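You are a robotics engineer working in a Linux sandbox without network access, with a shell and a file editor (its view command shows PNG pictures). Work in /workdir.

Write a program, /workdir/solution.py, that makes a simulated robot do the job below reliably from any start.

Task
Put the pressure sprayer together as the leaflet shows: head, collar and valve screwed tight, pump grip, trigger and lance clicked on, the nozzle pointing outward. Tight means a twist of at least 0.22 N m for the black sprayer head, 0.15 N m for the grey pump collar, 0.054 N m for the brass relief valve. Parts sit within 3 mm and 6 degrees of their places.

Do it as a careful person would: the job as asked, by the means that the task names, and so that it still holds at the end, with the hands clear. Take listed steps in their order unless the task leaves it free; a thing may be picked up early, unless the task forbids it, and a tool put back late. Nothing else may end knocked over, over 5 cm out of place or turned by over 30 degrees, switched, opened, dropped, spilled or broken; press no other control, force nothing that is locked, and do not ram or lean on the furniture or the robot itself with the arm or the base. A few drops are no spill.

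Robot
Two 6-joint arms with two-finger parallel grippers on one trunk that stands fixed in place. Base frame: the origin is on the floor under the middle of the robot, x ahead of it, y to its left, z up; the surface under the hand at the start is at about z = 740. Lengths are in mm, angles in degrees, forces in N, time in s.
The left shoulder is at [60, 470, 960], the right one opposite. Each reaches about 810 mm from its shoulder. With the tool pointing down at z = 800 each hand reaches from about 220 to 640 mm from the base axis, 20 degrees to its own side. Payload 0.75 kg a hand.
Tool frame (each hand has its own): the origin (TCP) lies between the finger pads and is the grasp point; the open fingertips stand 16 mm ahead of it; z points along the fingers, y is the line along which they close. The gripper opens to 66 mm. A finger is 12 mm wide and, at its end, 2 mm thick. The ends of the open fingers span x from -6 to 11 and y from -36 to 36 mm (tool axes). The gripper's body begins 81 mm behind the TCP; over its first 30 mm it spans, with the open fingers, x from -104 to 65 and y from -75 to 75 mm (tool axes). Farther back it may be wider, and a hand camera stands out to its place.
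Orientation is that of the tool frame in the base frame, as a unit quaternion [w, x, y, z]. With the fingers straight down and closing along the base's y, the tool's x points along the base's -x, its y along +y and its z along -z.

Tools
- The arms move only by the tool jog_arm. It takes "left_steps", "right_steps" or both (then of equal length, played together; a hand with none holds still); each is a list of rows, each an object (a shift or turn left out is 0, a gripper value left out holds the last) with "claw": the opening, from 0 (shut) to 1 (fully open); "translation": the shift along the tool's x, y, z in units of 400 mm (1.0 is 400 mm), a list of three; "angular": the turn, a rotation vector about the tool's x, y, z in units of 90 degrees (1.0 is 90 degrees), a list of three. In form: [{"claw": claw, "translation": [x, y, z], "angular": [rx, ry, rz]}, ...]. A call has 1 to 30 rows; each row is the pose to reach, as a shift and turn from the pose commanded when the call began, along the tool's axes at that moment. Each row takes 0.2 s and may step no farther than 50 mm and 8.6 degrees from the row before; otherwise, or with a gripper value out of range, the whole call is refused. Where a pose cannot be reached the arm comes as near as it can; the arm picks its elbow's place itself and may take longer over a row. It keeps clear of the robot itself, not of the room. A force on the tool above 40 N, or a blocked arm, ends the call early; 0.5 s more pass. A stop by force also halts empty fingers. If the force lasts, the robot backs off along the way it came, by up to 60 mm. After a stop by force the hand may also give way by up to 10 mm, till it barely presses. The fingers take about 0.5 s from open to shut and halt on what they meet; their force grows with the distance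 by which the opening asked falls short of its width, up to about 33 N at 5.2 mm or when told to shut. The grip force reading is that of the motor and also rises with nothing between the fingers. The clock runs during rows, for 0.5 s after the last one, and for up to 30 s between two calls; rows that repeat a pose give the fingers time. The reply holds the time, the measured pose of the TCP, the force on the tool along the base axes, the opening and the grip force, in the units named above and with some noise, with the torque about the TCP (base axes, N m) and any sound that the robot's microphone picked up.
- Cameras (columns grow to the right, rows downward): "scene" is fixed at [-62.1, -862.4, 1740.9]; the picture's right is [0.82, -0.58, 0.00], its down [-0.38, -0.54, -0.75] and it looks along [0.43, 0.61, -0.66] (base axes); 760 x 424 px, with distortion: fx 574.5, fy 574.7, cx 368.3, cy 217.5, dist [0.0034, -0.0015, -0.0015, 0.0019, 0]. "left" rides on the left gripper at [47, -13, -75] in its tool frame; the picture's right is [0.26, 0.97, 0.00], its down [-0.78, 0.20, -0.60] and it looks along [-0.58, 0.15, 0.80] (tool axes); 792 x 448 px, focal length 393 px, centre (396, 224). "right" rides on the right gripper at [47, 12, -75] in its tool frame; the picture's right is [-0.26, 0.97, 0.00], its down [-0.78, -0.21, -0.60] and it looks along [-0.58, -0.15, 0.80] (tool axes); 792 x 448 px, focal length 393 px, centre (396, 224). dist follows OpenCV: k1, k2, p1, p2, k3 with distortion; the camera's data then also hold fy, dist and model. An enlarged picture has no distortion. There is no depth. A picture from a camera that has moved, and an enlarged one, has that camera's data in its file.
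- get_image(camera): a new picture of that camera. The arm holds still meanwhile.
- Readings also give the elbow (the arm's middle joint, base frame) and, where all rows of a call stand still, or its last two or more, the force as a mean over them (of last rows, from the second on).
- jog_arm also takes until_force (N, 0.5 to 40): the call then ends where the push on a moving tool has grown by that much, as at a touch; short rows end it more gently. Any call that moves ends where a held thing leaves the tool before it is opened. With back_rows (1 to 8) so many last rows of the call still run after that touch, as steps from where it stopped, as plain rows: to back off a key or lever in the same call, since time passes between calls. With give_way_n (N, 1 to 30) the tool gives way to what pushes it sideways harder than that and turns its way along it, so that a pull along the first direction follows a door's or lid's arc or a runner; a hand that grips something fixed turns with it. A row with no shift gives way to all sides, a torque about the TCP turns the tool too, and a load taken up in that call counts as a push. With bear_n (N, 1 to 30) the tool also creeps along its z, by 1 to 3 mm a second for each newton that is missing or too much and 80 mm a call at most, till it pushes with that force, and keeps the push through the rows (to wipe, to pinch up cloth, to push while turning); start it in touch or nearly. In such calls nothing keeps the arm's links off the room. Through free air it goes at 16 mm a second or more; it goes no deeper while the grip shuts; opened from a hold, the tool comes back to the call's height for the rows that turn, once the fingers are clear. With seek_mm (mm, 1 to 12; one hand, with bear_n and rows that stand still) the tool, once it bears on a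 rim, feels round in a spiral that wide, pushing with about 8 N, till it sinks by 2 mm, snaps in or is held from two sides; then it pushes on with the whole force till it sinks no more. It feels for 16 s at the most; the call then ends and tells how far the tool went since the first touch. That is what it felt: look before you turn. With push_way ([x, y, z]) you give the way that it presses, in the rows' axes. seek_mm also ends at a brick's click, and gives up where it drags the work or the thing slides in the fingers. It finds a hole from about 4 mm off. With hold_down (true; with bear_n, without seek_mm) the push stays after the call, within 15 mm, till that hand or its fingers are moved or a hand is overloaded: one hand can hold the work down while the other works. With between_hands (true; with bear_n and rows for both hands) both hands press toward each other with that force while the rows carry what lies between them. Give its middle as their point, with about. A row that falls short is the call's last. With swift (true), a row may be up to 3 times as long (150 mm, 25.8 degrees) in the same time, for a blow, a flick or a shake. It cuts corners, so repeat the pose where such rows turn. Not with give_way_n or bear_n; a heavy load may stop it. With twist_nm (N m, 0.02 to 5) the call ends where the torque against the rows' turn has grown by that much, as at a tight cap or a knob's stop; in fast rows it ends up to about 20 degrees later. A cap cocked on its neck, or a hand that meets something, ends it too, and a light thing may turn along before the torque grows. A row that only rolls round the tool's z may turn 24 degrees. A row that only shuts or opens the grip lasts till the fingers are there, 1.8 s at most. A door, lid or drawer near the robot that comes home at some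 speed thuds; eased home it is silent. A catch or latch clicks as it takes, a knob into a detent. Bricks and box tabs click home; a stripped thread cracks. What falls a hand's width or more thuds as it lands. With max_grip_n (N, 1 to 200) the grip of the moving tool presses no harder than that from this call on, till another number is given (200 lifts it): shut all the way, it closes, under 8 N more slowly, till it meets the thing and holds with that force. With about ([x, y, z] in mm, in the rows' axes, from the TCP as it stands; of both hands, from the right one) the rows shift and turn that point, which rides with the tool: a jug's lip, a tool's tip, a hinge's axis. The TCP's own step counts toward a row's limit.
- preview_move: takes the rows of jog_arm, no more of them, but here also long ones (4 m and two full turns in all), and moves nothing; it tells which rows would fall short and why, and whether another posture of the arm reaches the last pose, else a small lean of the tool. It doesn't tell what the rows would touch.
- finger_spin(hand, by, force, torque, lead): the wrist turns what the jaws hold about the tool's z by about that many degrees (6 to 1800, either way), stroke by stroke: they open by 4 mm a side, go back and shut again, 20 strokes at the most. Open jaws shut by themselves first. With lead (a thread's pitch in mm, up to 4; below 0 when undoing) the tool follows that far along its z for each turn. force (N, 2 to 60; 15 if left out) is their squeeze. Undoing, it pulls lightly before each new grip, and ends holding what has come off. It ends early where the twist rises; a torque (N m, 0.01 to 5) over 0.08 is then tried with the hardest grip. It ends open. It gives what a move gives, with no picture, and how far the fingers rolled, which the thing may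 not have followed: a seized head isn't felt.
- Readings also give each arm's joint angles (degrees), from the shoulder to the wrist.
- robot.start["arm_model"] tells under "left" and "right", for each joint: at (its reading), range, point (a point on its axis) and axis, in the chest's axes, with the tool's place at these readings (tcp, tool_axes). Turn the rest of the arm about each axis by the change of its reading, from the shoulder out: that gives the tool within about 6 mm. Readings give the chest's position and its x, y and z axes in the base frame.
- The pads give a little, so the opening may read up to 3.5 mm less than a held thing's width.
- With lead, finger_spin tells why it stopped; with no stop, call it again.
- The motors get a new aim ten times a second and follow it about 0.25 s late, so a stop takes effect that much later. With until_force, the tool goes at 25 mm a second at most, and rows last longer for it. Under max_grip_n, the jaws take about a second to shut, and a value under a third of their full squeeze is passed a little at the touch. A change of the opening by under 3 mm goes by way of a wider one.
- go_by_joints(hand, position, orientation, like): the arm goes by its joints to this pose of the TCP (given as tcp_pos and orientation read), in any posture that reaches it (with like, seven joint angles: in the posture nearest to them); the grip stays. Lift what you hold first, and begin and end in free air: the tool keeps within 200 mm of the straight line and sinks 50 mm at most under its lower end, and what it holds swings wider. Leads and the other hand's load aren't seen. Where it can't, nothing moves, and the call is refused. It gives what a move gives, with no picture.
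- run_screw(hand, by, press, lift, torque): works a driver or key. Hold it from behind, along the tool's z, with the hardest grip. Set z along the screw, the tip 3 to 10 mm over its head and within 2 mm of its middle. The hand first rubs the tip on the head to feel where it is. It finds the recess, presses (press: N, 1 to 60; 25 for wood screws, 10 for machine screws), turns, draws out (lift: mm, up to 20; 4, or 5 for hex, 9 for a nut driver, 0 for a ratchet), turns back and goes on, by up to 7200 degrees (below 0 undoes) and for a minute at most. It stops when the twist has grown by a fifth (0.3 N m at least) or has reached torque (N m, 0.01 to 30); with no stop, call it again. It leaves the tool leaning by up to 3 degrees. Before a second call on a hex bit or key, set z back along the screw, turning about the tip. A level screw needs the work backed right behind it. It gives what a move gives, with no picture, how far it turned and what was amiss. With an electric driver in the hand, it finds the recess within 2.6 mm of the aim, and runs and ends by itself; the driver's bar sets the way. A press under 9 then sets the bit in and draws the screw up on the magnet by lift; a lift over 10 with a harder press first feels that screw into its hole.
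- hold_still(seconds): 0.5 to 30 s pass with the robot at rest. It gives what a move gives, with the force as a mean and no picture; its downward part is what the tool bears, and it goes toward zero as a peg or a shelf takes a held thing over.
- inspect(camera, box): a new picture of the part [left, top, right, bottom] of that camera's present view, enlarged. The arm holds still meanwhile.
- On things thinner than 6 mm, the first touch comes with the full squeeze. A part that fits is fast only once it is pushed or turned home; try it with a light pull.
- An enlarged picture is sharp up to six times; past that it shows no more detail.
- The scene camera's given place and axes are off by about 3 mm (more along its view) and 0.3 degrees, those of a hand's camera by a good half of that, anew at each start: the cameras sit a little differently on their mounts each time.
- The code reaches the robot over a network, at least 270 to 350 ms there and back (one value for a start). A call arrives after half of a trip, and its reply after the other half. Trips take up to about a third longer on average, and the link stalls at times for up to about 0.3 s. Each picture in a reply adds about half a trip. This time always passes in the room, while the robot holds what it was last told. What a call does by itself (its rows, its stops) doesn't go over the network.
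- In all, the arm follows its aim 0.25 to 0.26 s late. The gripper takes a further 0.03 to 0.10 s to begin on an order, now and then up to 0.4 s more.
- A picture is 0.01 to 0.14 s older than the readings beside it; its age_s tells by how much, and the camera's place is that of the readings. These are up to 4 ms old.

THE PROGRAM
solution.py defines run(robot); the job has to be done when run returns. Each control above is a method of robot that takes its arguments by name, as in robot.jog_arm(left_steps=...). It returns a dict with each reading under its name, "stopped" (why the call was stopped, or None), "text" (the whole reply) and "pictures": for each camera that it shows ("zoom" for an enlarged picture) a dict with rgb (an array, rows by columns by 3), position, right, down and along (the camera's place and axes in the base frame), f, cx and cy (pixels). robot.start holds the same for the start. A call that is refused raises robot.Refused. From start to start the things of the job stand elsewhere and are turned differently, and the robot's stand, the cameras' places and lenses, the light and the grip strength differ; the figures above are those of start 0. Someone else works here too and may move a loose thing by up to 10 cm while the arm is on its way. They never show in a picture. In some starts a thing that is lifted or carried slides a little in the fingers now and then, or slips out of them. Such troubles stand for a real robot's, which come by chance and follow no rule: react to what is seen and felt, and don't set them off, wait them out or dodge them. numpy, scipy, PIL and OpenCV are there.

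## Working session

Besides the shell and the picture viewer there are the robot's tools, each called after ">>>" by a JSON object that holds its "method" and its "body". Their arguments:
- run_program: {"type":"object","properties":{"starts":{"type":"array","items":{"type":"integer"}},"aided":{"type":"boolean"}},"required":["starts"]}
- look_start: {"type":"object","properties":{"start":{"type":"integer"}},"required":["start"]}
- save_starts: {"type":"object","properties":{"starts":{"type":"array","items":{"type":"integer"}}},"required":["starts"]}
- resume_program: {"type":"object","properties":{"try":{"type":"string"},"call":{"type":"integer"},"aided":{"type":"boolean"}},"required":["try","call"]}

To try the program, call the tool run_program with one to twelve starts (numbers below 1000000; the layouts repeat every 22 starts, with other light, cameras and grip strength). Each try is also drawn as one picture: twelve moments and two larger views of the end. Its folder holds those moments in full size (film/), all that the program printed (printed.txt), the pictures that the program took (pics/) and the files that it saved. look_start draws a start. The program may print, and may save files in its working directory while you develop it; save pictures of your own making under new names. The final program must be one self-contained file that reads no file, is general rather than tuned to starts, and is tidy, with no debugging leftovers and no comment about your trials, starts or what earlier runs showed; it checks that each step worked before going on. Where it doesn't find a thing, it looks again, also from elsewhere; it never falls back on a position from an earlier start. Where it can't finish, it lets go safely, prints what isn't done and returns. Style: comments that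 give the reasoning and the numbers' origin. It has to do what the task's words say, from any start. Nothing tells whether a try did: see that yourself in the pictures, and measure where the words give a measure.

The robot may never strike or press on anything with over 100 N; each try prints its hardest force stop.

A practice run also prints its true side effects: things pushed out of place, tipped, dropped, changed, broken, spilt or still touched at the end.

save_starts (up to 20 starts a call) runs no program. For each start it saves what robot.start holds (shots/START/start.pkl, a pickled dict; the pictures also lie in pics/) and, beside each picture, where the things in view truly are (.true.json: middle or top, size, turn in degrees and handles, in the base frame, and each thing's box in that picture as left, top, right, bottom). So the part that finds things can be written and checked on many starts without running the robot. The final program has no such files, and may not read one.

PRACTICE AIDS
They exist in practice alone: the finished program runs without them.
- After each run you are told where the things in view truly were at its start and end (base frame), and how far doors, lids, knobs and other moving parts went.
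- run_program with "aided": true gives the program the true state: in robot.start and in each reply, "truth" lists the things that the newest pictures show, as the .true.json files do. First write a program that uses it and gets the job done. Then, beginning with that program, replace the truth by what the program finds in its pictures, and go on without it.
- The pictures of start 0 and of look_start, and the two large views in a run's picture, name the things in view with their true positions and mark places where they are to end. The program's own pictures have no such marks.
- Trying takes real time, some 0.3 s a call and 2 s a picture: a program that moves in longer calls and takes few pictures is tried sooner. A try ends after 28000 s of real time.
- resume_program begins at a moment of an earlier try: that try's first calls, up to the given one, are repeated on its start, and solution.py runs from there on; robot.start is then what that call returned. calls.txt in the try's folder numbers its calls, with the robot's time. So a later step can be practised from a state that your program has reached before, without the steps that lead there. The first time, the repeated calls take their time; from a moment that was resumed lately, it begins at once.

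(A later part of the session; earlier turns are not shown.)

```bash
cd /workdir; cat src/30_arm.py src/40_camera.py
```

```text
# --------------------------------------------------------------------------------------
# The arms
# --------------------------------------------------------------------------------------

# Link lengths as robot.start["arm_model"] gives them; the upper arm is 300 long with a 60 crank.
UPPER_ARM, CRANK, FOREARM, HAND = np.hypot(300, 60), np.arctan2(60, 300), 300.0, 200.0
FULL_OPENING = 66.0
ROW_MM, ROW_DEGREES, ROWS_PER_CALL = 45.0, 8.0, 30      # a little inside jog_arm's limits
STICTION = np.radians([0.3, 0.6, 0.5, 0.1, 0.1, 0.15])  # how far a joint's aim must lead before it moves
SAG = np.radians([0, 1.0, 0.5, 0, 0, 0])                # how far the joints hang below their aim
STIFFNESS = np.degrees([750, 4600, 4000, 1300, 650, 500])       # N mm a radian, from torque against lead
PADS = (0.0, 0.0, 10.0)                                 # where the fingers hold, in the tool frame

# The hand in the tool frame, measured in pictures taken by the other hand. A finger's y counts
# from its tip's inner face.
FINGER = Union(loft((16, 0, 10.5, 0, 2), (0, -7, 13, 1, 9), (-33, -21, 19, 3.4, 22), (-50, -29, 20, 4.6, 28),
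                    (-73, -21, 21, 6, 28)),
               loft((-36, 0, 21, 3.6, 23), (-44, 0, 27, 4.2, 26), (-54, 0, 28, 5, 28), (-66, 0, 21, 6, 28)))
PALM = Union(block((-40, 30), (-77, 77), (-100, -73)), block((-40, 30), (-40, 40), (-230, -100)),
             block((-115, -40), (-30, 30), (-138, -90)), block((30, 65), (-28, 28), (-100, -68)))
LIMB = block((-30, 30), (-35, 35), (-20, 320))
FINGER_SKIN, PALM_SKIN = FINGER.surface(20), PALM.surface(40)


def finger_frames(width):
    return [np.diag([1.0, side, 1, 1]) @ shift(y=width / 2) for side in (1, -1)]


def hand_skin(width):
    return np.vstack([PALM_SKIN] + [carry(frame, FINGER_SKIN) for frame in finger_frames(width)])


class Link:
    """Passes calls to the robot, keeps the newest readings and counts the snaps that were heard."""

    def __init__(self, robot):
        self.robot = robot
        self.readings = robot.start
        self.snaps = 0

    def call(self, name, **arguments):
        try:
            reply = getattr(self.robot, name)(**arguments)
        except self.robot.Refused as refusal:
            raise NoWay(f"{name} was refused: {refusal}") from refusal
        if "left_tcp_pos" in reply:
            self.readings = reply
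        self.snaps += any(sound in reply["text"].partition("heard:")[2] for sound in ("snap", "click"))
        return reply


class Arm:
    """One arm. `joints` are always the motors' angles; poses are true ones unless named read.

    What is read differs from the truth by `errors`: an offset in each joint, a twist of the
    camera on its mount and a twist of the arm's foot. They are measured at every start.
    """

    def __init__(self, link, side):
        self.link, self.side = link, side
        start = link.readings
        model = start["arm_model"][side]
        self.shoulder = np.add(model["point"][1], start["chest position"])
        self.limits = np.radians(np.delete(model["range"], 2, axis=0))
        self.errors = np.zeros(18)
        self.opening = FULL_OPENING
        self.slack = np.zeros(6)                # where each joint's aim lies in its friction band
        self.load = None                        # the part held
        axes = Rotation.from_matrix(np.transpose(model["tool_axes"])).as_matrix()
        self.aim = pose(axes, start[side + "_tcp_pos"])     # rows count from this commanded pose
        # The camera's mount as the task gives it; the two hands mirror each other.
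        mirror = 1 if side == "left" else -1
        right, along = unit(np.array([[0.255 * mirror, 0.967, 0], [-0.576, 0.152 * mirror, 0.803]]))
        axes = Rotation.from_matrix(np.c_[right, np.cross(along, right), along]).as_matrix()
        self.mount = pose(axes, [47.07, -12.42 * mirror, -75.44])
        # A picture's camera data differ from the tool's reading by a steady bias.
        given, read = camera_frame(start["pictures"][side]), self.aim @ self.mount
        self.picture_bias = (read[:3, :3] @ given[:3, :3].T, read[:3, 3] - given[:3, 3])

    def chain(self, joints):
        """Elbow, wrist and tool pose of the ideal arm."""
        waist = turn_z(joints[0])
        elbow = self.shoulder + waist @ turn_y(joints[1] + CRANK)[:, 2] * UPPER_ARM
        forearm = waist @ turn_y(joints[1] + joints[2] - np.pi / 2)
        wrist = elbow + forearm[:, 0] * FOREARM
        axes = forearm @ turn_x(joints[3]) @ turn_y(joints[4] + np.pi / 2) @ turn_z(joints[5])
        return elbow, wrist, pose(axes, wrist + axes[:, 2] * HAND)

    def solve(self, tool):
        """The ideal arm's joints for a tool pose (elbow up), or None beyond its reach."""
        wrist = tool[:3, 3] - tool[:3, 2] * HAND - self.shoulder
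        span = norm(wrist)
        if not 100 < span < UPPER_ARM + FOREARM:
            return None
        rise = np.arcsin(wrist[2] / span)
        upper = np.arccos((UPPER_ARM ** 2 + span ** 2 - FOREARM ** 2) / (2 * UPPER_ARM * span))
        lower = np.arccos((FOREARM ** 2 + span ** 2 - UPPER_ARM ** 2) / (2 * FOREARM * span))
        waist, shoulder = np.arctan2(wrist[1], wrist[0]), np.pi / 2 - rise - upper - CRANK
        m = (turn_z(waist) @ turn_y(lower - rise)).T @ tool[:3, :3]
        return np.array([waist, shoulder, upper + lower + CRANK, np.arctan2(m[1, 2], -m[2, 2]),
                         np.arccos(np.clip(m[0, 2], -1, 1)), np.arctan2(m[0, 1], -m[0, 0])])

    def foot(self, errors):
        return shift(*self.shoulder) @ twist_pose(errors[12:]) @ shift(*-self.shoulder)

    def tool_at(self, joints, errors=None):
        errors = self.errors if errors is None else errors
        return self.foot(errors) @ self.chain(joints + errors[:6])[2]

    def camera_at(self, joints, errors=None):
        errors = self.errors if errors is None else errors
        return self.tool_at(joints, errors) @ self.mount @ twist_pose(errors[6:12])

    def body(self, joints, width, fingers_only=False):
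        """The arm as a solid in the base frame."""
        tool = self.tool_at(joints)
        solids = [Placed(FINGER, tool @ frame) for frame in finger_frames(width)]
        if not fingers_only:
            elbow, wrist, _ = self.chain(joints + self.errors[:6])
            solids += [Placed(PALM, tool)] + [Placed(LIMB, pose(swing(UP, unit(end - start)), start))
                                              for start, end in ((self.shoulder, elbow), (elbow, wrist))]
        return Union(*solids)

    def joints_for(self, tool, spare=0.0):
        """Joints for a true tool pose, or None if it is out of reach.

        `spare` (degrees) is kept from the limits, the stretched elbow and the straight wrist.
        """
        joints = self.solve(inverse(self.foot(self.errors)) @ tool)
        if joints is None:
            return None
        joints = joints - self.errors[:6]
        low, high = self.limits.T + np.radians(2 + spare) * np.array([[1], [-1]])
        low[2], low[4] = CRANK + np.radians(8 + 2.5 * spare), np.radians(10 + 2 * spare)
        return joints if np.all((low < joints) & (joints < high)) else None

    def reading(self, name):
        return self.link.readings[f"{self.side}_{name}"]

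    def read_pose(self):
        """The quaternion is rounded to a tenth of a degree, so the joint angles refine it."""
        signs = [-1, 1, 1, -1, 1, -1] if self.side == "left" else 1
        by_joints = self.chain(np.radians(np.delete(self.reading("joint angles"), 2)) * signs)[2]
        by_quaternion = pose(Rotation.from_quat(np.roll(self.reading("orientation"), -1)).as_matrix())
        return pose(blend(by_joints, by_quaternion, 0.5)[:3, :3], self.reading("tcp_pos"))

    @property
    def joints(self):
        return self.solve(self.read_pose())

    @property
    def tool(self):
        return self.tool_at(self.joints)

    @property
    def width(self):
        return self.reading("grip_width")

    def picture_joints(self, picture):
        given = camera_frame(picture)
        read = pose(self.picture_bias[0] @ given[:3, :3], given[:3, 3] + self.picture_bias[1])
        return self.solve(read @ inverse(self.mount))

    def go(self, joints):
        """One move by the robot's own planner. It leaves the commanded pose exactly known."""
        aim = self.chain(joints)[2]
        self.link.call("go_by_joints", hand=self.side, position=aim[:3, 3].tolist(), like=self.reading("joint angles"),
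                       orientation=np.roll(Rotation.from_matrix(aim[:3, :3]).as_quat(), 1).tolist())
        self.aim, self.slack = aim, np.zeros(6)

    def send(self, aims, openings=None, **options):
        """Commands these read poses, one row each."""
        rows = list(zip(aims, openings or itertools.repeat(self.opening)))
        for first in range(0, len(rows), ROWS_PER_CALL):
            batch, steps = rows[first:first + ROWS_PER_CALL], []
            for aim, opening in batch:
                twist = pose_twist(inverse(self.aim) @ aim)
                steps.append({"angular": (twist[:3] / (np.pi / 2)).tolist(), "translation": (twist[3:] / 400).tolist(),
                              "claw": float(opening / FULL_OPENING)})
            reply = self.link.call("jog_arm", **{self.side + "_steps": steps}, **options)
            self.aim, self.opening = batch[-1]
            if reply["stopped"]:
                self.aim, self.slack = self.read_pose(), np.zeros(6)
                raise Trouble(f"the {self.side} arm was {reply['stopped']}")

    def follow(self, waypoints, pace=1.0, rest=0):
        """Leads the aim through joint waypoints at `pace` times the top speed, then rests some rows."""
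        aims, previous = [self.aim], self.solve(self.aim)
        for joints in waypoints:
            count = 1
            while True:
                steps = [aims[-1]] + [self.chain(previous + (joints - previous) * (i + 1) / count)[2]
                                      for i in range(count)]
                twists = np.array([pose_twist(inverse(a) @ b) for a, b in zip(steps, steps[1:])])
                excess = max(norm(twists[:, 3:]).max() / ROW_MM,
                             np.degrees(norm(twists[:, :3]).max()) / ROW_DEGREES) / pace
                if excess <= 1:
                    break
                count = int(np.ceil(count * excess))
            aims += steps[1:]
            self.slack, previous = np.clip(self.slack + joints - previous, -STICTION, STICTION), joints
        self.send(aims[1:] + aims[-1:] * rest)

    def nudge(self, change):
        """Turns the joints by `change`; the aim of one that reverses first crosses its friction band."""
        take_up = np.where(change == 0, 0, np.sign(change) * STICTION - self.slack)
        begun = self.solve(self.aim) + take_up
        small = abs(change).max() < np.radians(1)
        self.follow([begun + change] if small else [begun, begun + change], 0.3, rest=1)

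    def miss(self, target, point, joints):
        """The twist (base axes) that would bring this point of the tool to where `target` has it."""
        tool = self.tool_at(joints)
        return np.r_[turn_vector(target[:3, :3] @ tool[:3, :3].T), carry(target, point) - carry(tool, point)]

    def step_towards(self, target, point, tolerance):
        """Each joint that moves adds scatter, so this takes as few as will do, the wrist's first."""
        joints = self.joints
        miss = self.miss(target, point, joints) / tolerance
        slopes = np.transpose([miss - self.miss(target, point, joints + step) / tolerance for step in 1e-4 * np.eye(6)]) / 1e-4
        for used in ([3], [4], [1], [3, 4], [1, 4], [3, 4, 5], [1, 3, 4, 5], [0, 1, 3, 4, 5], [1, 2, 3, 4, 5], [0, 1, 2, 3, 4, 5]):
            change = np.zeros(6)
            change[used] = np.linalg.lstsq(slopes[:, used], miss, rcond=None)[0]
            if norm(miss - slopes @ change) < 0.6:
                break
        return change

    def settle(self, target, tolerance, point=PADS, tries=8):
        """Tries to bring a point of the tool within `tolerance` (a spread) of the target.

        The joints stick and slip, so each try lands some 0.9 mm off at random.
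        """
        for _ in range(tries):
            left = norm(self.miss(target, point, self.joints) / tolerance)
            if left < 1:
                break
            self.nudge(self.step_towards(target, point, tolerance) * (1.0 if left > 8 else 0.7))

    def sink(self, depth):
        """Lowers the tool by the shoulder alone, which shakes the other joints least."""
        self.nudge(np.eye(6)[1] * depth / norm((self.tool[:3, 3] - self.shoulder)[:2]))

    def set_fingers(self, opening, rows=2, **options):
        self.opening = float(np.clip(opening, 0, FULL_OPENING))
        self.send([self.aim] * rows, **options)

    def pressing(self, joints, force):
        """The aim at which the arm, held up at these joints, pushes with this force at its pads.

        The force readings are lost in the joints' friction, but the joints are good springs.
        """
        pads = np.array([carry(self.tool_at(joints + step), PADS) for step in 1e-4 * np.eye(7, 6)])
        lead = (pads[:6] - pads[6]) / 1e-4 @ force / STIFFNESS
        return joints - SAG + lead + np.clip(lead, -STICTION, STICTION)

    def relax(self):
        """Takes the aim to where the arm stands, so that it pushes on nothing."""
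        self.follow([self.joints - SAG], 0.3)
        self.slack = np.zeros(6)


# --------------------------------------------------------------------------------------
# Cameras and their calibration
# --------------------------------------------------------------------------------------

def camera_frame(picture):
    axes = np.c_[picture["right"], picture["down"], picture["along"]]
    return pose(Rotation.from_matrix(axes).as_matrix(), picture["position"])


class View:
    """A picture without distortion, the true pose of its camera and where the hands were."""

    def __init__(self, rig, camera, picture):
        self.camera, self.rgb = camera, np.ascontiguousarray(picture["rgb"], np.uint8)
        self.focal, self.centre = picture["f"], np.array([picture["cx"], picture["cy"]]) - 0.5
        if "dist" in picture:
            lens, ideal = (np.array([[self.focal, 0, self.centre[0]], [0, fy, self.centre[1]], [0, 0, 1]])
                           for fy in (picture["fy"], self.focal))
            self.rgb = cv2.undistort(self.rgb, lens, np.array(picture["dist"], float), None, ideal)
        self.given = camera_frame(picture)
        self.joints = {side: arm.picture_joints(picture) if side == camera else arm.joints
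                       for side, arm in rig.arms.items()}
        self.widths = {side: arm.width for side, arm in rig.arms.items()}
        self.place(rig)

    def place(self, rig):
        self.frame = rig.camera_pose(self, rig.errors_of(self.camera))
        self.tools = {side: arm.tool_at(self.joints[side]) for side, arm in rig.arms.items()}
        self.robot = Union(*[arm.body(self.joints[side], self.widths[side], fingers_only=side == self.camera)
                             for side, arm in rig.arms.items()])

    def project(self, points):
        """Pixels and depths of points in the base frame."""
        local = (np.asarray(points, float) - self.frame[:3, 3]) @ self.frame[:3, :3]
        depth = np.maximum(local[..., 2], 1e-3)
        return local[..., :2] / depth[..., None] * self.focal + self.centre, depth

    def rays(self, pixels):
        flat = (np.atleast_2d(pixels) - self.centre) / self.focal
        return unit(np.c_[flat, np.ones(len(flat))]) @ self.frame[:3, :3].T

    def shows(self, pixels, border=0):
        size = np.array(self.rgb.shape[1::-1]) - 1
        return np.all((pixels >= border) & (pixels <= size - border), axis=-1)

    def sample(self, points, grain):
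        """The colours at these points, smoothed to about `grain` mm."""
        pixels, depth = self.project(points)
        pixels = np.clip(pixels, 0, np.array(self.rgb.shape[1::-1]) - 1).reshape(len(points), -1, 2)
        blur = 0.6 * max(1.0, grain * self.focal / np.median(depth))
        low = np.maximum(pixels.min(axis=(0, 1)) - 3 * blur - 1, 0).astype(int)
        high = (pixels.max(axis=(0, 1)) + 3 * blur + 2).astype(int)
        patch = cv2.GaussianBlur(self.rgb[low[1]:high[1], low[0]:high[0]].astype(np.float32), (0, 0), blur)
        return cv2.remap(patch, (pixels - low).astype(np.float32), None, cv2.INTER_LINEAR).reshape(points.shape)


class Rig:
    """Both arms and the three cameras, in one common frame."""

    def __init__(self, robot):
        self.link = Link(robot)
        self.arms = {side: Arm(self.link, side) for side in SIDES}
        self.scene_errors = np.zeros(6)
        self.first = {name: View(self, name, picture) for name, picture in robot.start["pictures"].items()}

    def other(self, arm):
        return self.arms["left" if arm.side == "right" else "right"]

    def errors_of(self, camera):
        return self.scene_errors if camera == "scene" else self.arms[camera].errors

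    def camera_pose(self, view, errors):
        if view.camera == "scene":
            return view.given @ twist_pose(errors)
        return self.arms[view.camera].camera_at(view.joints[view.camera], errors)

    def look(self, camera):
        return View(self, camera, self.link.call("get_image", camera=camera)["pictures"][camera])

    def zoom(self, camera, points, margin=10.0):
        """An enlarged picture of the points with `margin` mm round them; None if out of sight."""
        whole = self.first[camera]
        if camera != "scene":
            whole.joints[camera] = self.arms[camera].joints
        whole.place(self)
        pixels, depth = whole.project(np.atleast_2d(points))
        inside = whole.shows(pixels)
        if not inside.any():
            return None
        pixels, pad = pixels[inside], (margin * whole.focal / depth[inside])[:, None]
        low, high = (pixels - pad).min(0), (pixels + pad).max(0)
        size = np.array(whole.rgb.shape[1::-1])
        half = size / 2 * np.clip(((high - low) / size).max(), 1 / 6, 1)    # sharp up to six times
        middle = np.clip((low + high) / 2, half, size - half)
        box = [int(round(edge)) for edge in np.r_[middle - half, middle + half]]
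        return View(self, camera, self.link.call("inspect", camera=camera, box=box)["pictures"]["zoom"])


def find_features(view):
    """SIFT points on wood grain and print. The robot is dark and moves, so dark areas are left out."""
    grey = cv2.cvtColor(view.rgb, cv2.COLOR_RGB2GRAY)
    dark = (grey < 0.5 * np.percentile(grey, 75)).astype(np.uint8)
    dark = cv2.dilate(cv2.erode(dark, np.ones((13, 13))), np.ones((29, 29)))
    points, traits = cv2.SIFT_create(1500, contrastThreshold=0.008, edgeThreshold=15).detectAndCompute(grey, 1 - dark)
    if len(points) < 2:
        return np.zeros((2, 2)), np.zeros((2, 128), np.float32)
    # OpenCV's SIFT reports its points a quarter of a pixel too far right and down.
    return np.array([p.pt for p in points]) - 0.25, np.sqrt(traits / traits.sum(1, keepdims=True))


def track_features(views):
    """Lists of (view index, pixel), one for each spot that several views show."""
    features = [find_features(view) for view in views]
    leader = {}

    def root(key):
        while leader.setdefault(key, key) != key:
            key = leader[key]
        return key

    for i, j in itertools.combinations(range(len(views)), 2):
        if views[i].camera == views[j].camera == "scene":
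            continue
        likeness = features[i][1] @ features[j][1].T
        rows, best = np.arange(len(likeness)), likeness.argmax(1)
        mutual = likeness.max(0)[best] == likeness[rows, best]
        gap = 1 - likeness[rows, best]
        likeness[rows, best] = 0
        mine = np.flatnonzero(mutual & (gap < 0.6 * (1 - likeness.max(1))))     # Lowe's ratio, squared
        if len(mine) < 12:
            continue
        flat = [(features[k][0][index] - views[k].centre) / views[k].focal
                for k, index in ((i, mine), (j, best[mine]))]
        agree = cv2.findEssentialMat(*flat, np.eye(3), cv2.USAC_MAGSAC, 0.999, 1 / 400)[1]
        if agree is not None and agree.sum() >= 10:
            for index in mine[agree[:, 0] > 0]:
                leader[root((i, index))] = root((j, best[index]))
    tracks = {}
    for i, index in list(leader):
        tracks.setdefault(root((i, index)), []).append((i, features[i][0][index]))
    return [track for track in tracks.values() if len({i for i, _ in track}) == len(track)]


def cross_matrix(vectors):
    return np.cross(np.eye(3), vectors[:, None, :])


def calibrate(rig, views):
    """Bundle adjustment: finds the arms' and cameras' errors that make all pictures agree.

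    Returns the number of sightings that fit, for each camera, and the spots that were seen.
    """
    points, sightings = [], []
    for track in track_features(views):
        origins = np.array([views[i].frame[:3, 3] for i, _ in track])
        rays = np.vstack([views[i].rays(pixel) for i, pixel in track])
        point, crossing = nearest_point(origins, rays)
        # Raw readings may be 6 degrees and more off, so only gross mismatches go out here.
        if crossing > 0.03 and -100 < point[2] - TABLE_Z < 350 and norm(unit(point - origins) - rays).max() < 0.2:
            sightings += [(i, len(points), *pixel) for i, pixel in track]
            points.append(point)
    if len(points) < 50:
        return dict.fromkeys(rig.first, 0), np.zeros((0, 3))
    points, sightings = np.array(points), np.array(sightings)
    in_view, of_point = sightings[:, :2].T.astype(int)
    seen = ((sightings[:, 2:] - np.array([view.centre for view in views])[in_view])
            / np.array([view.focal for view in views])[in_view, None])
    # How far each error is expected to go, from the task's figures.
    arm_spread = np.r_[np.radians([1, 1, 1, 4, 4, 4]), spread(0.2, 1.7), spread(0.4, 2.0)]
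    prior = np.r_[arm_spread, arm_spread, spread(0.3, np.array([3, 3, 6]))] ** -2.0
    columns = {"left": slice(0, 18), "right": slice(18, 36), "scene": slice(36, 42)}
    noise = 0.5 / 393       # half a pixel of a hand camera
    for tolerance in np.r_[np.geomspace(60, 1.5, 14), [1.5] * 4]:
        frames, slopes = np.array([view.frame for view in views]), np.zeros((len(views), 6, 42))
        for view, slope in zip(views, slopes):
            errors, back = rig.errors_of(view.camera), inverse(view.frame)
            slope[:, columns[view.camera]] = np.transpose(
                [pose_twist(back @ rig.camera_pose(view, errors + nudge)) / 1e-5
                 for nudge in 1e-5 * np.eye(len(errors))])
        axes = frames[in_view, :3, :3]
        local = np.einsum("ni,nij->nj", points[of_point] - frames[in_view, :3, 3], axes)
        miss = (local[:, :2] / local[:, 2:] - seen) / noise
        weight = 1 / np.sqrt(1 + (norm(miss) / tolerance) ** 2)
        lens = np.zeros((len(local), 2, 3))
        lens[:, 0, 0] = lens[:, 1, 1] = 1
        lens[:, :, 2] = -local[:, :2] / local[:, 2:]
        lens *= (weight / local[:, 2] / noise)[:, None, None]
        by_point = lens @ axes.transpose(0, 2, 1)
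        by_error = np.concatenate([lens @ cross_matrix(local), -lens], 2) @ slopes[in_view]
        # Normal equations with the points eliminated; the last column is the right-hand side.
        rest = np.concatenate([by_error, (miss * weight[:, None])[:, :, None]], 2)
        own, mixed = np.tile(1e-4 * np.eye(3), (len(points), 1, 1)), np.zeros((len(points), 3, 43))
        np.add.at(own, of_point, by_point.transpose(0, 2, 1) @ by_point)
        np.add.at(mixed, of_point, by_point.transpose(0, 2, 1) @ rest)
        solved = np.linalg.solve(own, mixed)
        rest = rest.reshape(-1, 43)
        reduced = rest.T @ rest - mixed.reshape(-1, 43).T @ solved.reshape(-1, 43)
        now = np.concatenate([rig.errors_of(camera) for camera in columns])
        step = -np.linalg.solve(reduced[:42, :42] + np.diag(prior), reduced[:42, 42] + prior * now)
        points -= solved @ np.r_[step, 1]
        for camera, part in columns.items():
            rig.errors_of(camera)[:] += step[part]
        for view in views:
            view.place(rig)
    fits = norm(miss) < 2
    cameras = np.array([view.camera for view in views])[in_view]
    return {camera: fits[cameras == camera].sum() for camera in columns}, points[np.bincount(of_point, fits) >= 2]


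def level(rig, views, points, heights):
    """Turns and lifts the common frame so that most of these points come to their known heights."""
    middle, over = np.median(points, axis=0), points[:, 2] - heights
    terms, plane = np.c_[points[:, :2] - middle[:2], np.ones(len(points))], np.r_[0, 0, np.median(over)]
    for tolerance in np.geomspace(8, 0.7, 20):
        weight = 1 / (1 + ((over - terms @ plane) / tolerance) ** 2)
        plane = np.linalg.lstsq(terms * weight[:, None], over * weight, rcond=None)[0]
    change = pose(swing(unit(np.r_[-plane[:2], 1]), UP), middle) @ shift(*-middle) @ shift(z=-plane[2])
    for arm in rig.arms.values():
        arm.errors[12:] = pose_twist(shift(*-arm.shoulder) @ change @ arm.foot(arm.errors) @ shift(*arm.shoulder))
    given = rig.first["scene"].given
    rig.scene_errors[:] = pose_twist(inverse(given) @ change @ given @ twist_pose(rig.scene_errors))
    for view in views:
        view.place(rig)


# Where the left hand goes to look over the table (the right one mirrors it): x, y, z, azimuth,
# pitch and roll. The poses exercise every joint, and stay 70 mm above the tallest part.
SURVEY = [(330, 480, 1050, 0, 95, 0), (500, 430, 990, -40, 100, 0), (470, 330, 1040, -30, 62, -10),
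          (520, 150, 980, -35, 58, -15), (430, 200, 985, -30, 95, 80), (330, 230, 1060, -10, 85, 10),
          (330, 40, 1040, -15, 70, 0), (330, 40, 975, -55, 92, -110), (380, 90, 990, -50, 92, 30),
          (270, 200, 1000, -65, 62, -15), (240, 330, 1080, -30, 82, -10)]
PARKED = (300, 600, 1060, 20, 90, 0)
SCENE_DETAILS = [(800, -150, 860), (520, 250, 750), (520, -250, 750)]   # the leaflet and the table's halves


def mirrored(arm, x, y, z, azimuth, pitch, roll):
    mirror = np.sign(arm.shoulder[1])
    return pose(tool_axes(azimuth * mirror, pitch, roll * mirror), (x, y * mirror, z))
```

```bash
cd /workdir; cat src/50_fitting.py src/55_finding.py
```

```text
# --------------------------------------------------------------------------------------
# Fitting the things' edges to pictures
# --------------------------------------------------------------------------------------

CAMERA_PLAY = {"left": 0.5, "right": 0.5, "scene": 1.0}     # mm left over after the calibration
CANDIDATES = 5                                              # picture edges kept for each model point


def in_sight(view, points, things):
    """Which points the view shows, hidden neither by these things nor by the robot."""
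    eye = view.frame[:3, 3]
    pixels, depth = view.project(points)
    seen = view.shows(pixels, 2) & (depth > 15)
    if not seen.any():
        return seen
    rays = points - eye
    for thing in things:
        if thing.local is not None:
            frame = thing.pose_in(view)
            towards = carry(frame, thing.middle) - eye
            share = np.clip(rays @ towards / (rays ** 2).sum(1), 0, 1)
            near = seen & (norm(share[:, None] * rays - towards) < thing.radius + 1)
            if near.any():
                seen[near] = ~Placed(thing.shape, frame).hides(points[near], eye)
    if seen.any():
        seen[seen] = ~view.robot.hides(points[seen], eye, margin=0.8)
    return seen


class Sighting:
    """One thing's visible edge points in one view, and the picture's edges within `reach` of each.

    offsets, strengths: how far along its normal (mm) each candidate lies, and how clear it is.
    slopes: how a point moves along its normal with the thing's twist about its middle.
    normals: those normals in the base frame.
    """

    def __init__(self, view, thing, things, reach):
        frame = thing.pose_in(view)
        eye = view.frame[:3, 3]
        grain = max(norm(carry(frame, thing.middle) - eye) / view.focal, reach / 24, 0.1)   # mm a pixel
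        self.view, self.thing, self.grain = view, thing, grain
        rows = Placed(thing.shape, frame).edges(eye, max(2.5 * grain, min(thing.radius / 30, 8 * grain), 0.7))
        rows = rows[in_sight(view, rows[:, 0], things)]
        normals = np.cross(unit(rows[:, 0] - eye), rows[:, 1])
        rows, normals = rows[norm(normals) > 0.25], unit(normals[norm(normals) > 0.25])
        outward = (normals * rows[:, 2]).sum(1)
        self.points, self.normals = rows[:, 0], np.where(outward[:, None] < 0, -normals, normals)
        self.outline = outward != 0
        self.weights = np.where(self.outline, 1.0, 0.6)
        arms, ways = carry(inverse(frame), self.points) - thing.middle, self.normals @ frame[:3, :3]
        self.slopes = np.c_[np.cross(arms, ways), ways]
        self.offsets = self.strengths = np.zeros((0, CANDIDATES))
        if len(rows):
            self.search(max(int(reach / grain) + 2, 5))

    def search(self, count):
        view, grain = self.view, self.grain
        sideways = np.cross(self.normals, unit(self.points - view.frame[:3, 3]))
        steps, lanes = np.arange(-count - 2, count + 3) * grain, np.arange(-2, 3) * grain
        spots = (self.points[:, None, None] + steps[:, None] * self.normals[:, None, None]
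                 + lanes[:, None, None] * sideways[:, None, None])
        strip = view.sample(spots, grain)                       # point, lane, step, colour
        tone = np.log(strip + 14)       # contrast counts by ratio, except in the noise of the darkest tones
        line = tone.mean(1)
        across = norm(line[:, 2:] - line[:, :-2])
        along = norm(tone[:, 3:].mean(1) - tone[:, :2].mean(1))[:, 1:-1] * 2 / 3
        before, here, after = across[:, :-2], across[:, 1:-1], across[:, 2:]
        clear = here ** 2 / (here ** 2 + 0.07 ** 2 + 6 * along[:, 1:-1] ** 2) * (here / (here + 0.1)) ** 0.5
        clear *= (here > before) & (here >= after)
        offsets = steps[2:-2] + grain * np.clip((after - before) / (4 * here - 2 * after - 2 * before + 1e-9), -1, 1)
        best = np.argsort(-clear * np.exp(-(offsets / steps[-1]) ** 2 / 2), axis=1)[:, :CANDIDATES]
        self.offsets, self.strengths = (np.take_along_axis(a, best, 1) for a in (offsets, clear))

    def matches(self):
        """For each point, from 0 to 1: whether a clear edge lies on it."""
        return (self.strengths * np.exp(-self.offsets ** 2 / (2 * max(0.4, self.grain) ** 2))).max(1, initial=0)


class Fit:
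    """Moves things until their edges lie on those in the views.

    `doubts` gives for each thing the spread of its twist about its middle, in its own axes.
    The first view's camera is taken as true; the others may shift by their play.
    Afterwards `quality` is each thing's share of matched edge, and `sureness` its covariance.
    """

    def __init__(self, views, doubts, things):
        self.views, self.movers = [view for view in views if view is not None], list(doubts)
        self.things = [thing for thing in things if thing not in doubts] + self.movers
        plays = [np.full(3, CAMERA_PLAY[view.camera] if i else 0.01) for i, view in enumerate(self.views)]
        self.spreads = np.concatenate([np.maximum(doubts[thing], 1e-4) for thing in self.movers] + plays)
        self.state, self.random = np.zeros(len(self.spreads)), np.random.default_rng(0)
        self.origins = [thing.local for thing in self.movers], [view.frame for view in self.views]
        reach = max(2.5 * norm(doubts[thing] * np.repeat([thing.radius / 2, 1], 3)) / 1.7 for thing in self.movers)
        reach = min(reach, 16.0) + 1.5
        try:
            while reach > 1.6:
                self.improve(reach, tries=48)
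                reach /= 2
            self.improve(1.2, tries=1)
            self.sightings = self.look(1.2)
        finally:
            for view, frame in zip(self.views, self.origins[1]):
                view.frame = frame
        self.quality, self.sureness = {}, {}
        for i, thing in enumerate(self.movers):
            own = [s for s in self.sightings if s.thing is thing]
            self.quality[thing] = sum(s.matches() @ s.weights for s in own) / (sum(s.weights.sum() for s in own) + 5)
            self.sureness[thing] = self.covariance[6 * i:6 * i + 6, 6 * i:6 * i + 6]

    def look(self, reach):
        return [Sighting(view, thing, self.things, reach) for view in self.views for thing in self.movers]

    def improve(self, reach, tries):
        """Robust least squares from several random beginnings at once; the best end is kept."""
        sightings, blocks = self.look(reach), []
        for s in sightings:
            blocks.append(np.zeros((len(s.points), len(self.state))))
            thing, view = 6 * self.movers.index(s.thing), 6 * len(self.movers) + 3 * self.views.index(s.view)
            blocks[-1][:, thing:thing + 6], blocks[-1][:, view:view + 3] = s.slopes, -s.normals
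        slopes = np.vstack(blocks)
        offsets = np.vstack([s.offsets for s in sightings]).T[:, None].astype(np.float32)
        strengths = np.vstack([s.strengths * s.weights[:, None] for s in sightings]).T[:, None].astype(np.float32)
        finest = np.concatenate([np.full(len(s.points), max(0.25, 0.7 * s.grain)) for s in sightings])
        prior = self.spreads ** -2.0
        steps = self.random.normal(size=(tries, len(prior))) * self.spreads * 1.3
        steps[0] = 0
        steps /= np.maximum(1, np.sqrt(((steps @ slopes.T) ** 2).sum(1) / (len(slopes) + 1)) * 2.5 / reach)[:, None]
        for width in np.geomspace(reach / 3, max(reach / 12, 0.25), 8):
            variance = (np.maximum(width, finest) ** 2).astype(np.float32)
            misses = offsets - (steps @ slopes.T).astype(np.float32)
            likely = strengths * np.exp(np.maximum(-misses ** 2 / (2 * variance), -30))
            total = likely.sum(0) + 0.15                # the chance that the true edge isn't seen
            trust = 0.15 / variance / total             # neighbouring points err together
            pull = (trust * (likely * misses).sum(0)) @ slopes - prior * (self.state + steps)
            curvature = (slopes.T * (trust * likely.sum(0))[:, None]) @ slopes + np.diag(prior)
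            steps = steps + 1.3 * np.linalg.solve(curvature, pull[..., None])[..., 0]
        merit = 0.15 * np.log(likely.max(0, initial=0) + 0.15).sum(1) - (self.state + steps) ** 2 @ prior / 2
        self.state = self.state + steps[merit.argmax()]
        self.covariance = np.linalg.inv(curvature[merit.argmax()])
        twists, shifts = np.split(self.state, [6 * len(self.movers)])
        for thing, origin, twist in zip(self.movers, self.origins[0], twists.reshape(-1, 6)):
            thing.local = origin @ shift(*thing.middle) @ twist_pose(twist) @ shift(*-thing.middle)
        for view, origin, offset in zip(self.views, self.origins[1], shifts.reshape(-1, 3)):
            view.frame = shift(*offset) @ origin


# --------------------------------------------------------------------------------------
# Finding things: the views vote by colour on a grid over the table, and edges decide
# --------------------------------------------------------------------------------------

CELL = 4.0
GRID_CORNER, GRID_CELLS = np.array([200.0, -640.0]), (160, 320)     # all that the hands can reach


def step_up(values, middle, width):
    return np.clip((values - middle) / width + 0.5, 0, 1)


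class Tints:
    """A view's colours as logarithms against the bare board, which takes out light and colour cast.

    Pixels that show the robot don't count. `boards` keeps each camera's newest colour of the board.
    """

    def __init__(self, view, boards):
        self.view, size = view, view.rgb.shape[1::-1]
        spots = np.array(list(itertools.product(range(450, 700, 15), range(-330, 331, 15), [TABLE_Z])), float)
        spots = spots[in_sight(view, spots, [])]
        if len(spots) > 25:
            boards[view.camera] = np.median(view.sample(spots[:, None], 1.0)[:, 0], axis=0) + 1
        self.board = boards.get(view.camera, np.full(3, 255, np.float32))
        pixels = np.stack(np.meshgrid(*[np.arange(4, length, 8) for length in size]), -1)
        rays, eye = view.rays(pixels.reshape(-1, 2)), view.frame[:3, 3]
        ends = eye + rays * ((eye[2] - TABLE_Z) / np.maximum(-rays[:, 2:], 0.05))
        self.hidden = view.robot.hides(ends, eye, margin=1.0).reshape(pixels.shape[:2]) | (view.camera not in boards)
        self.behind = ends.reshape(*pixels.shape[:2], 3)

    def free(self, backdrop=None):
        """1 in the pixels that count. `backdrop` tells what of the table's plane may lie behind them."""
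        hidden = self.hidden | ~backdrop(self.behind) if backdrop else self.hidden
        return 1 - cv2.resize(cv2.dilate(hidden.astype(np.uint8), np.ones((3, 3))), self.view.rgb.shape[1::-1])

    def likeness(self, colour):
        """From 0 to 1. Wood gets yellower and a little redder as it gets darker; parts lie off that line."""
        red, green, blue = cv2.split(cv2.log(self.view.rgb / self.board + np.float32(0.03)))
        light = (red + green) / 2
        redness, yellowness = red - green, light - blue
        beyond_wood = redness - np.minimum(0.4 * yellowness, 0.4)
        teal = step_up(-beyond_wood, 0.13, 0.1)
        if colour == "teal":
            return teal * (yellowness < 0.3)
        if colour == "red":
            return step_up(beyond_wood, 0.2, 0.16) * (light > -1.8)
        if colour == "yellow":
            return step_up(yellowness + 1.25 * light - np.clip(redness, 0, 0.2), 0.14, 0.2) * (beyond_wood < 0.05)
        if colour == "black":
            return step_up(-light - 0.9 * np.maximum(yellowness, 0), 0.6, 0.4) * (1 - teal)
        if colour == "pale":
            return step_up(-yellowness - 0.55 * light, 0.09, 0.08) * (1 - teal) * (beyond_wood < 0.1)
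        return step_up(-yellowness, -0.08, 0.16)        # the board, against the table


def vote(tints, colour, heights, known=(), backdrop=None):
    """For each cell (x, y, height), the share of the views that show the colour there."""
    sums = np.zeros((len(heights), *GRID_CELLS, 2), np.float32)
    for tint in tints:
        view, free = tint.view, tint.free(backdrop)
        for thing in known:
            pixels, depth = view.project(carry(thing.pose_in(view), thing.skin))
            if (depth > 20).any():
                outline = cv2.convexHull(pixels[depth > 20].astype(np.int32))
                cv2.polylines(cv2.fillConvexPoly(free, outline, 0), [outline], True, 0, 5)
        layers = cv2.blur(np.dstack([tint.likeness(colour) * free, free]).astype(np.float32), (3, 3))
        lens = np.array([[view.focal, 0, view.centre[0]], [0, view.focal, view.centre[1]], [0, 0, 1]])
        for total, height in zip(sums, heights):
            cells = np.array([[0, CELL, GRID_CORNER[0]], [CELL, 0, GRID_CORNER[1]], [0, 0, height], [0, 0, 1]])
            warp = lens @ inverse(view.frame)[:3] @ cells
            ahead = np.add.outer(warp[2, 1] * np.arange(GRID_CELLS[0]), warp[2, 0] * np.arange(GRID_CELLS[1])) > 20 - warp[2, 2]
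            seen = cv2.warpPerspective(layers, warp, GRID_CELLS[::-1], flags=cv2.INTER_LINEAR | cv2.WARP_INVERSE_MAP)
            cv2.add(total, seen, total, ahead.view(np.uint8))
    return np.moveaxis(sums[..., 0] / (sums[..., 1] + 0.7), 0, -1)


def best_views(views, thing, things, count):
    """The views that show the thing largest and most whole, from differing sides."""
    points = carry(thing.pose, thing.skin[::len(thing.skin) // 12])
    others = [other for other in things if other is not thing]
    ways = np.array([view.frame[:3, 3] - thing.centre for view in views])
    worth = np.array([in_sight(view, points, others).mean() ** 2 * view.focal for view in views]) / norm(ways)
    chosen = []
    while len(chosen) < count and worth.max() > 0:
        chosen.append(views[worth.argmax()])
        way, worth[worth.argmax()] = ways[worth.argmax()], 0
        worth *= np.clip(0.3 + norm(unit(ways) - unit(way)), 0, 1)
    return chosen


class World:
    """The parts and the board, and where they are."""

    def __init__(self):
        self.parts = {part.name: part for part in make_parts()}
        self.fixtures = {fixture.name: fixture for fixture in make_fixtures()}
        self.board = self.fixtures["board"]

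    @property
    def things(self):
        return [thing for thing in [*self.parts.values(), *self.fixtures.values()] if thing.local is not None]

    def off_board(self, points):
        """How far the points lie outside the board's outline."""
        return (abs(carry(inverse(self.board.local), points)[..., :2]) - self.board.skin[:, :2].max(0)).max(-1)

    def ground(self, points, margin=0.0):
        return TABLE_Z + BOARD_THICKNESS * (self.off_board(points) < margin)

    def clearance(self, spots, ignore):
        """How far, seen from above, each spot is from the things on the table."""
        skins = [carry(thing.pose, thing.skin[::5]) for thing in self.things if thing not in ignore and thing.radius < 150]
        return np.min([norm(spots[:, None, :2] - skin[:, :2]).min(1) for skin in skins], axis=0)

    def find_board(self, tints):
        """Slides the board's outline over the votes: pale wood inside it, the table's outside."""
        top = TABLE_Z + BOARD_THICKNESS
        votes, best = vote(tints, "board", [top])[..., 0], -np.inf
        cells = np.stack(np.meshgrid(np.arange(-70, 71) * CELL, np.arange(-125, 126) * CELL, 0, indexing="ij"), -1)
        for yaw in np.arange(-12, 12.1, 1.0):
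            self.board.local = spin(yaw)
            outside = self.off_board(cells[:, :, 0])
            inner, outer = (-20 < outside) & (outside < -2), (2 < outside) & (outside < 20)
            contrast = cv2.filter2D(votes, -1, inner / inner.sum() - outer / outer.sum(), borderType=cv2.BORDER_REPLICATE)
            if contrast.max() > best:
                cell = np.array(np.unravel_index(contrast.argmax(), contrast.shape))
                best, guess = contrast.max(), shift(*(GRID_CORNER + cell * CELL), top) @ spin(yaw)
        self.board.local = guess

    def fit_board(self, views):
        if Fit(views, {self.board: spread([0, 0, 0.5], np.array([4, 4, 0]))}, []).quality[self.board] < 0.3:
            raise Trouble("the kit's board is not to be seen")
        for fixture in self.fixtures.values():
            fixture.local = self.board.local

    def on_table(self, points):
        """The table reaches 350 mm from the board's middle towards the robot, and 590 to each side."""
        x, y, _ = np.moveaxis(carry(inverse(self.board.local), points), -1, 0)
        return (x > -340) & (abs(y) < 570) & (x < np.where((y > 80) & (y < 450), 250, 168))

    def guesses(self, part, tints):
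        """The likeliest ways for the part to stand or lie where its colour shows."""
        known = [thing for thing in self.things if thing is not part and thing.radius < 150]
        heights = np.arange(TABLE_Z + 2, TABLE_Z + 2 * part.radius + 20, CELL)
        cells = np.stack(np.meshgrid(*map(np.arange, GRID_CELLS), 0, indexing="ij"), -1) * CELL + np.r_[GRID_CORNER, 0]
        backdrop = self.on_table if part.colour == "pale" else None     # the wall and the leaflet are pale too
        votes = vote(tints, part.colour, heights, known, backdrop) * self.on_table(cells)
        heat = cv2.GaussianBlur((votes ** 3).sum(2), (0, 0), part.radius / CELL / 4)
        inside, around = part.probes()
        reach = np.linspace(-1, 1, 11) * (part.radius / 3 + 6)
        found = []
        for _ in range(3):
            cell = np.array(np.unravel_index(heat.argmax(), heat.shape))
            cv2.circle(heat, cell[::-1].tolist(), int(part.radius / CELL / 2 + 4), 0, -1)
            spots = np.array(list(itertools.product(reach, reach, [0]))) + np.r_[GRID_CORNER + cell * CELL, 0]
            spots[:, 2] = self.ground(spots)
            for rest in part.rests():
                means = []
                for probes in (inside, around):
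                    index = ((spots[:, None] + carry(rest, probes) - np.r_[GRID_CORNER, heights[0]]) / CELL).round()
                    means.append(votes.take(np.ravel_multi_index(index.astype(int).T, votes.shape, "clip")).mean(0))
                merit = means[0] - 0.7 * means[1]
                found.append((merit.max() * (1.25 if rest[2, 2] > 0.99 else 1), shift(*spots[merit.argmax()]) @ rest))
        found.sort(key=lambda guess: -guess[0])
        return [frame for merit, frame in found[:12] if merit > max(0.6 * found[0][0], 0.03)]

    def try_pose(self, part, frame, views, doubt=3.0):
        """Fits the part from this guess, and returns how well it matches."""
        part.local, part.arm = frame, None
        views = best_views(views, part, self.things, 5)
        if not views:
            return 0.0
        # A part stands square unless it lies on its side or on the board's edge.
        outside = self.off_board(carry(frame, part.skin))
        lean = 0.5 if abs(frame[2, 2]) > 0.999 and (outside.max() < -4 or outside.min() > 4) else 9.0
        doubts = {part: spread([lean, lean, 0 if part.turned else 6], np.array([doubt, doubt, 2.5]))}
        return Fit(views, doubts, self.things).quality[part]

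    def find(self, part, tints):
        """Looks for the part in these views. Returns how well it matches where it was put."""
        views, best = [tint.view for tint in tints], (0.0, None)
        if part.name in HOLDERS:
            best = self.try_pose(part, self.board.local @ HOLDERS[part.name], views, 1.5), part.local
        if best[0] < FOUND:
            for rank, guess in enumerate(self.guesses(part, tints)):
                quality = self.try_pose(part, guess, views) - 0.004 * rank
                if quality > best[0]:
                    best = quality, part.local
                if rank == 0 and quality > FOUND + 0.1 and part.local[2, 2] > 0.99 and part.turned:
                    break
        part.local = best[1] if best[0] > FOUND else None
        return best[0]


FOUND = 0.33
```

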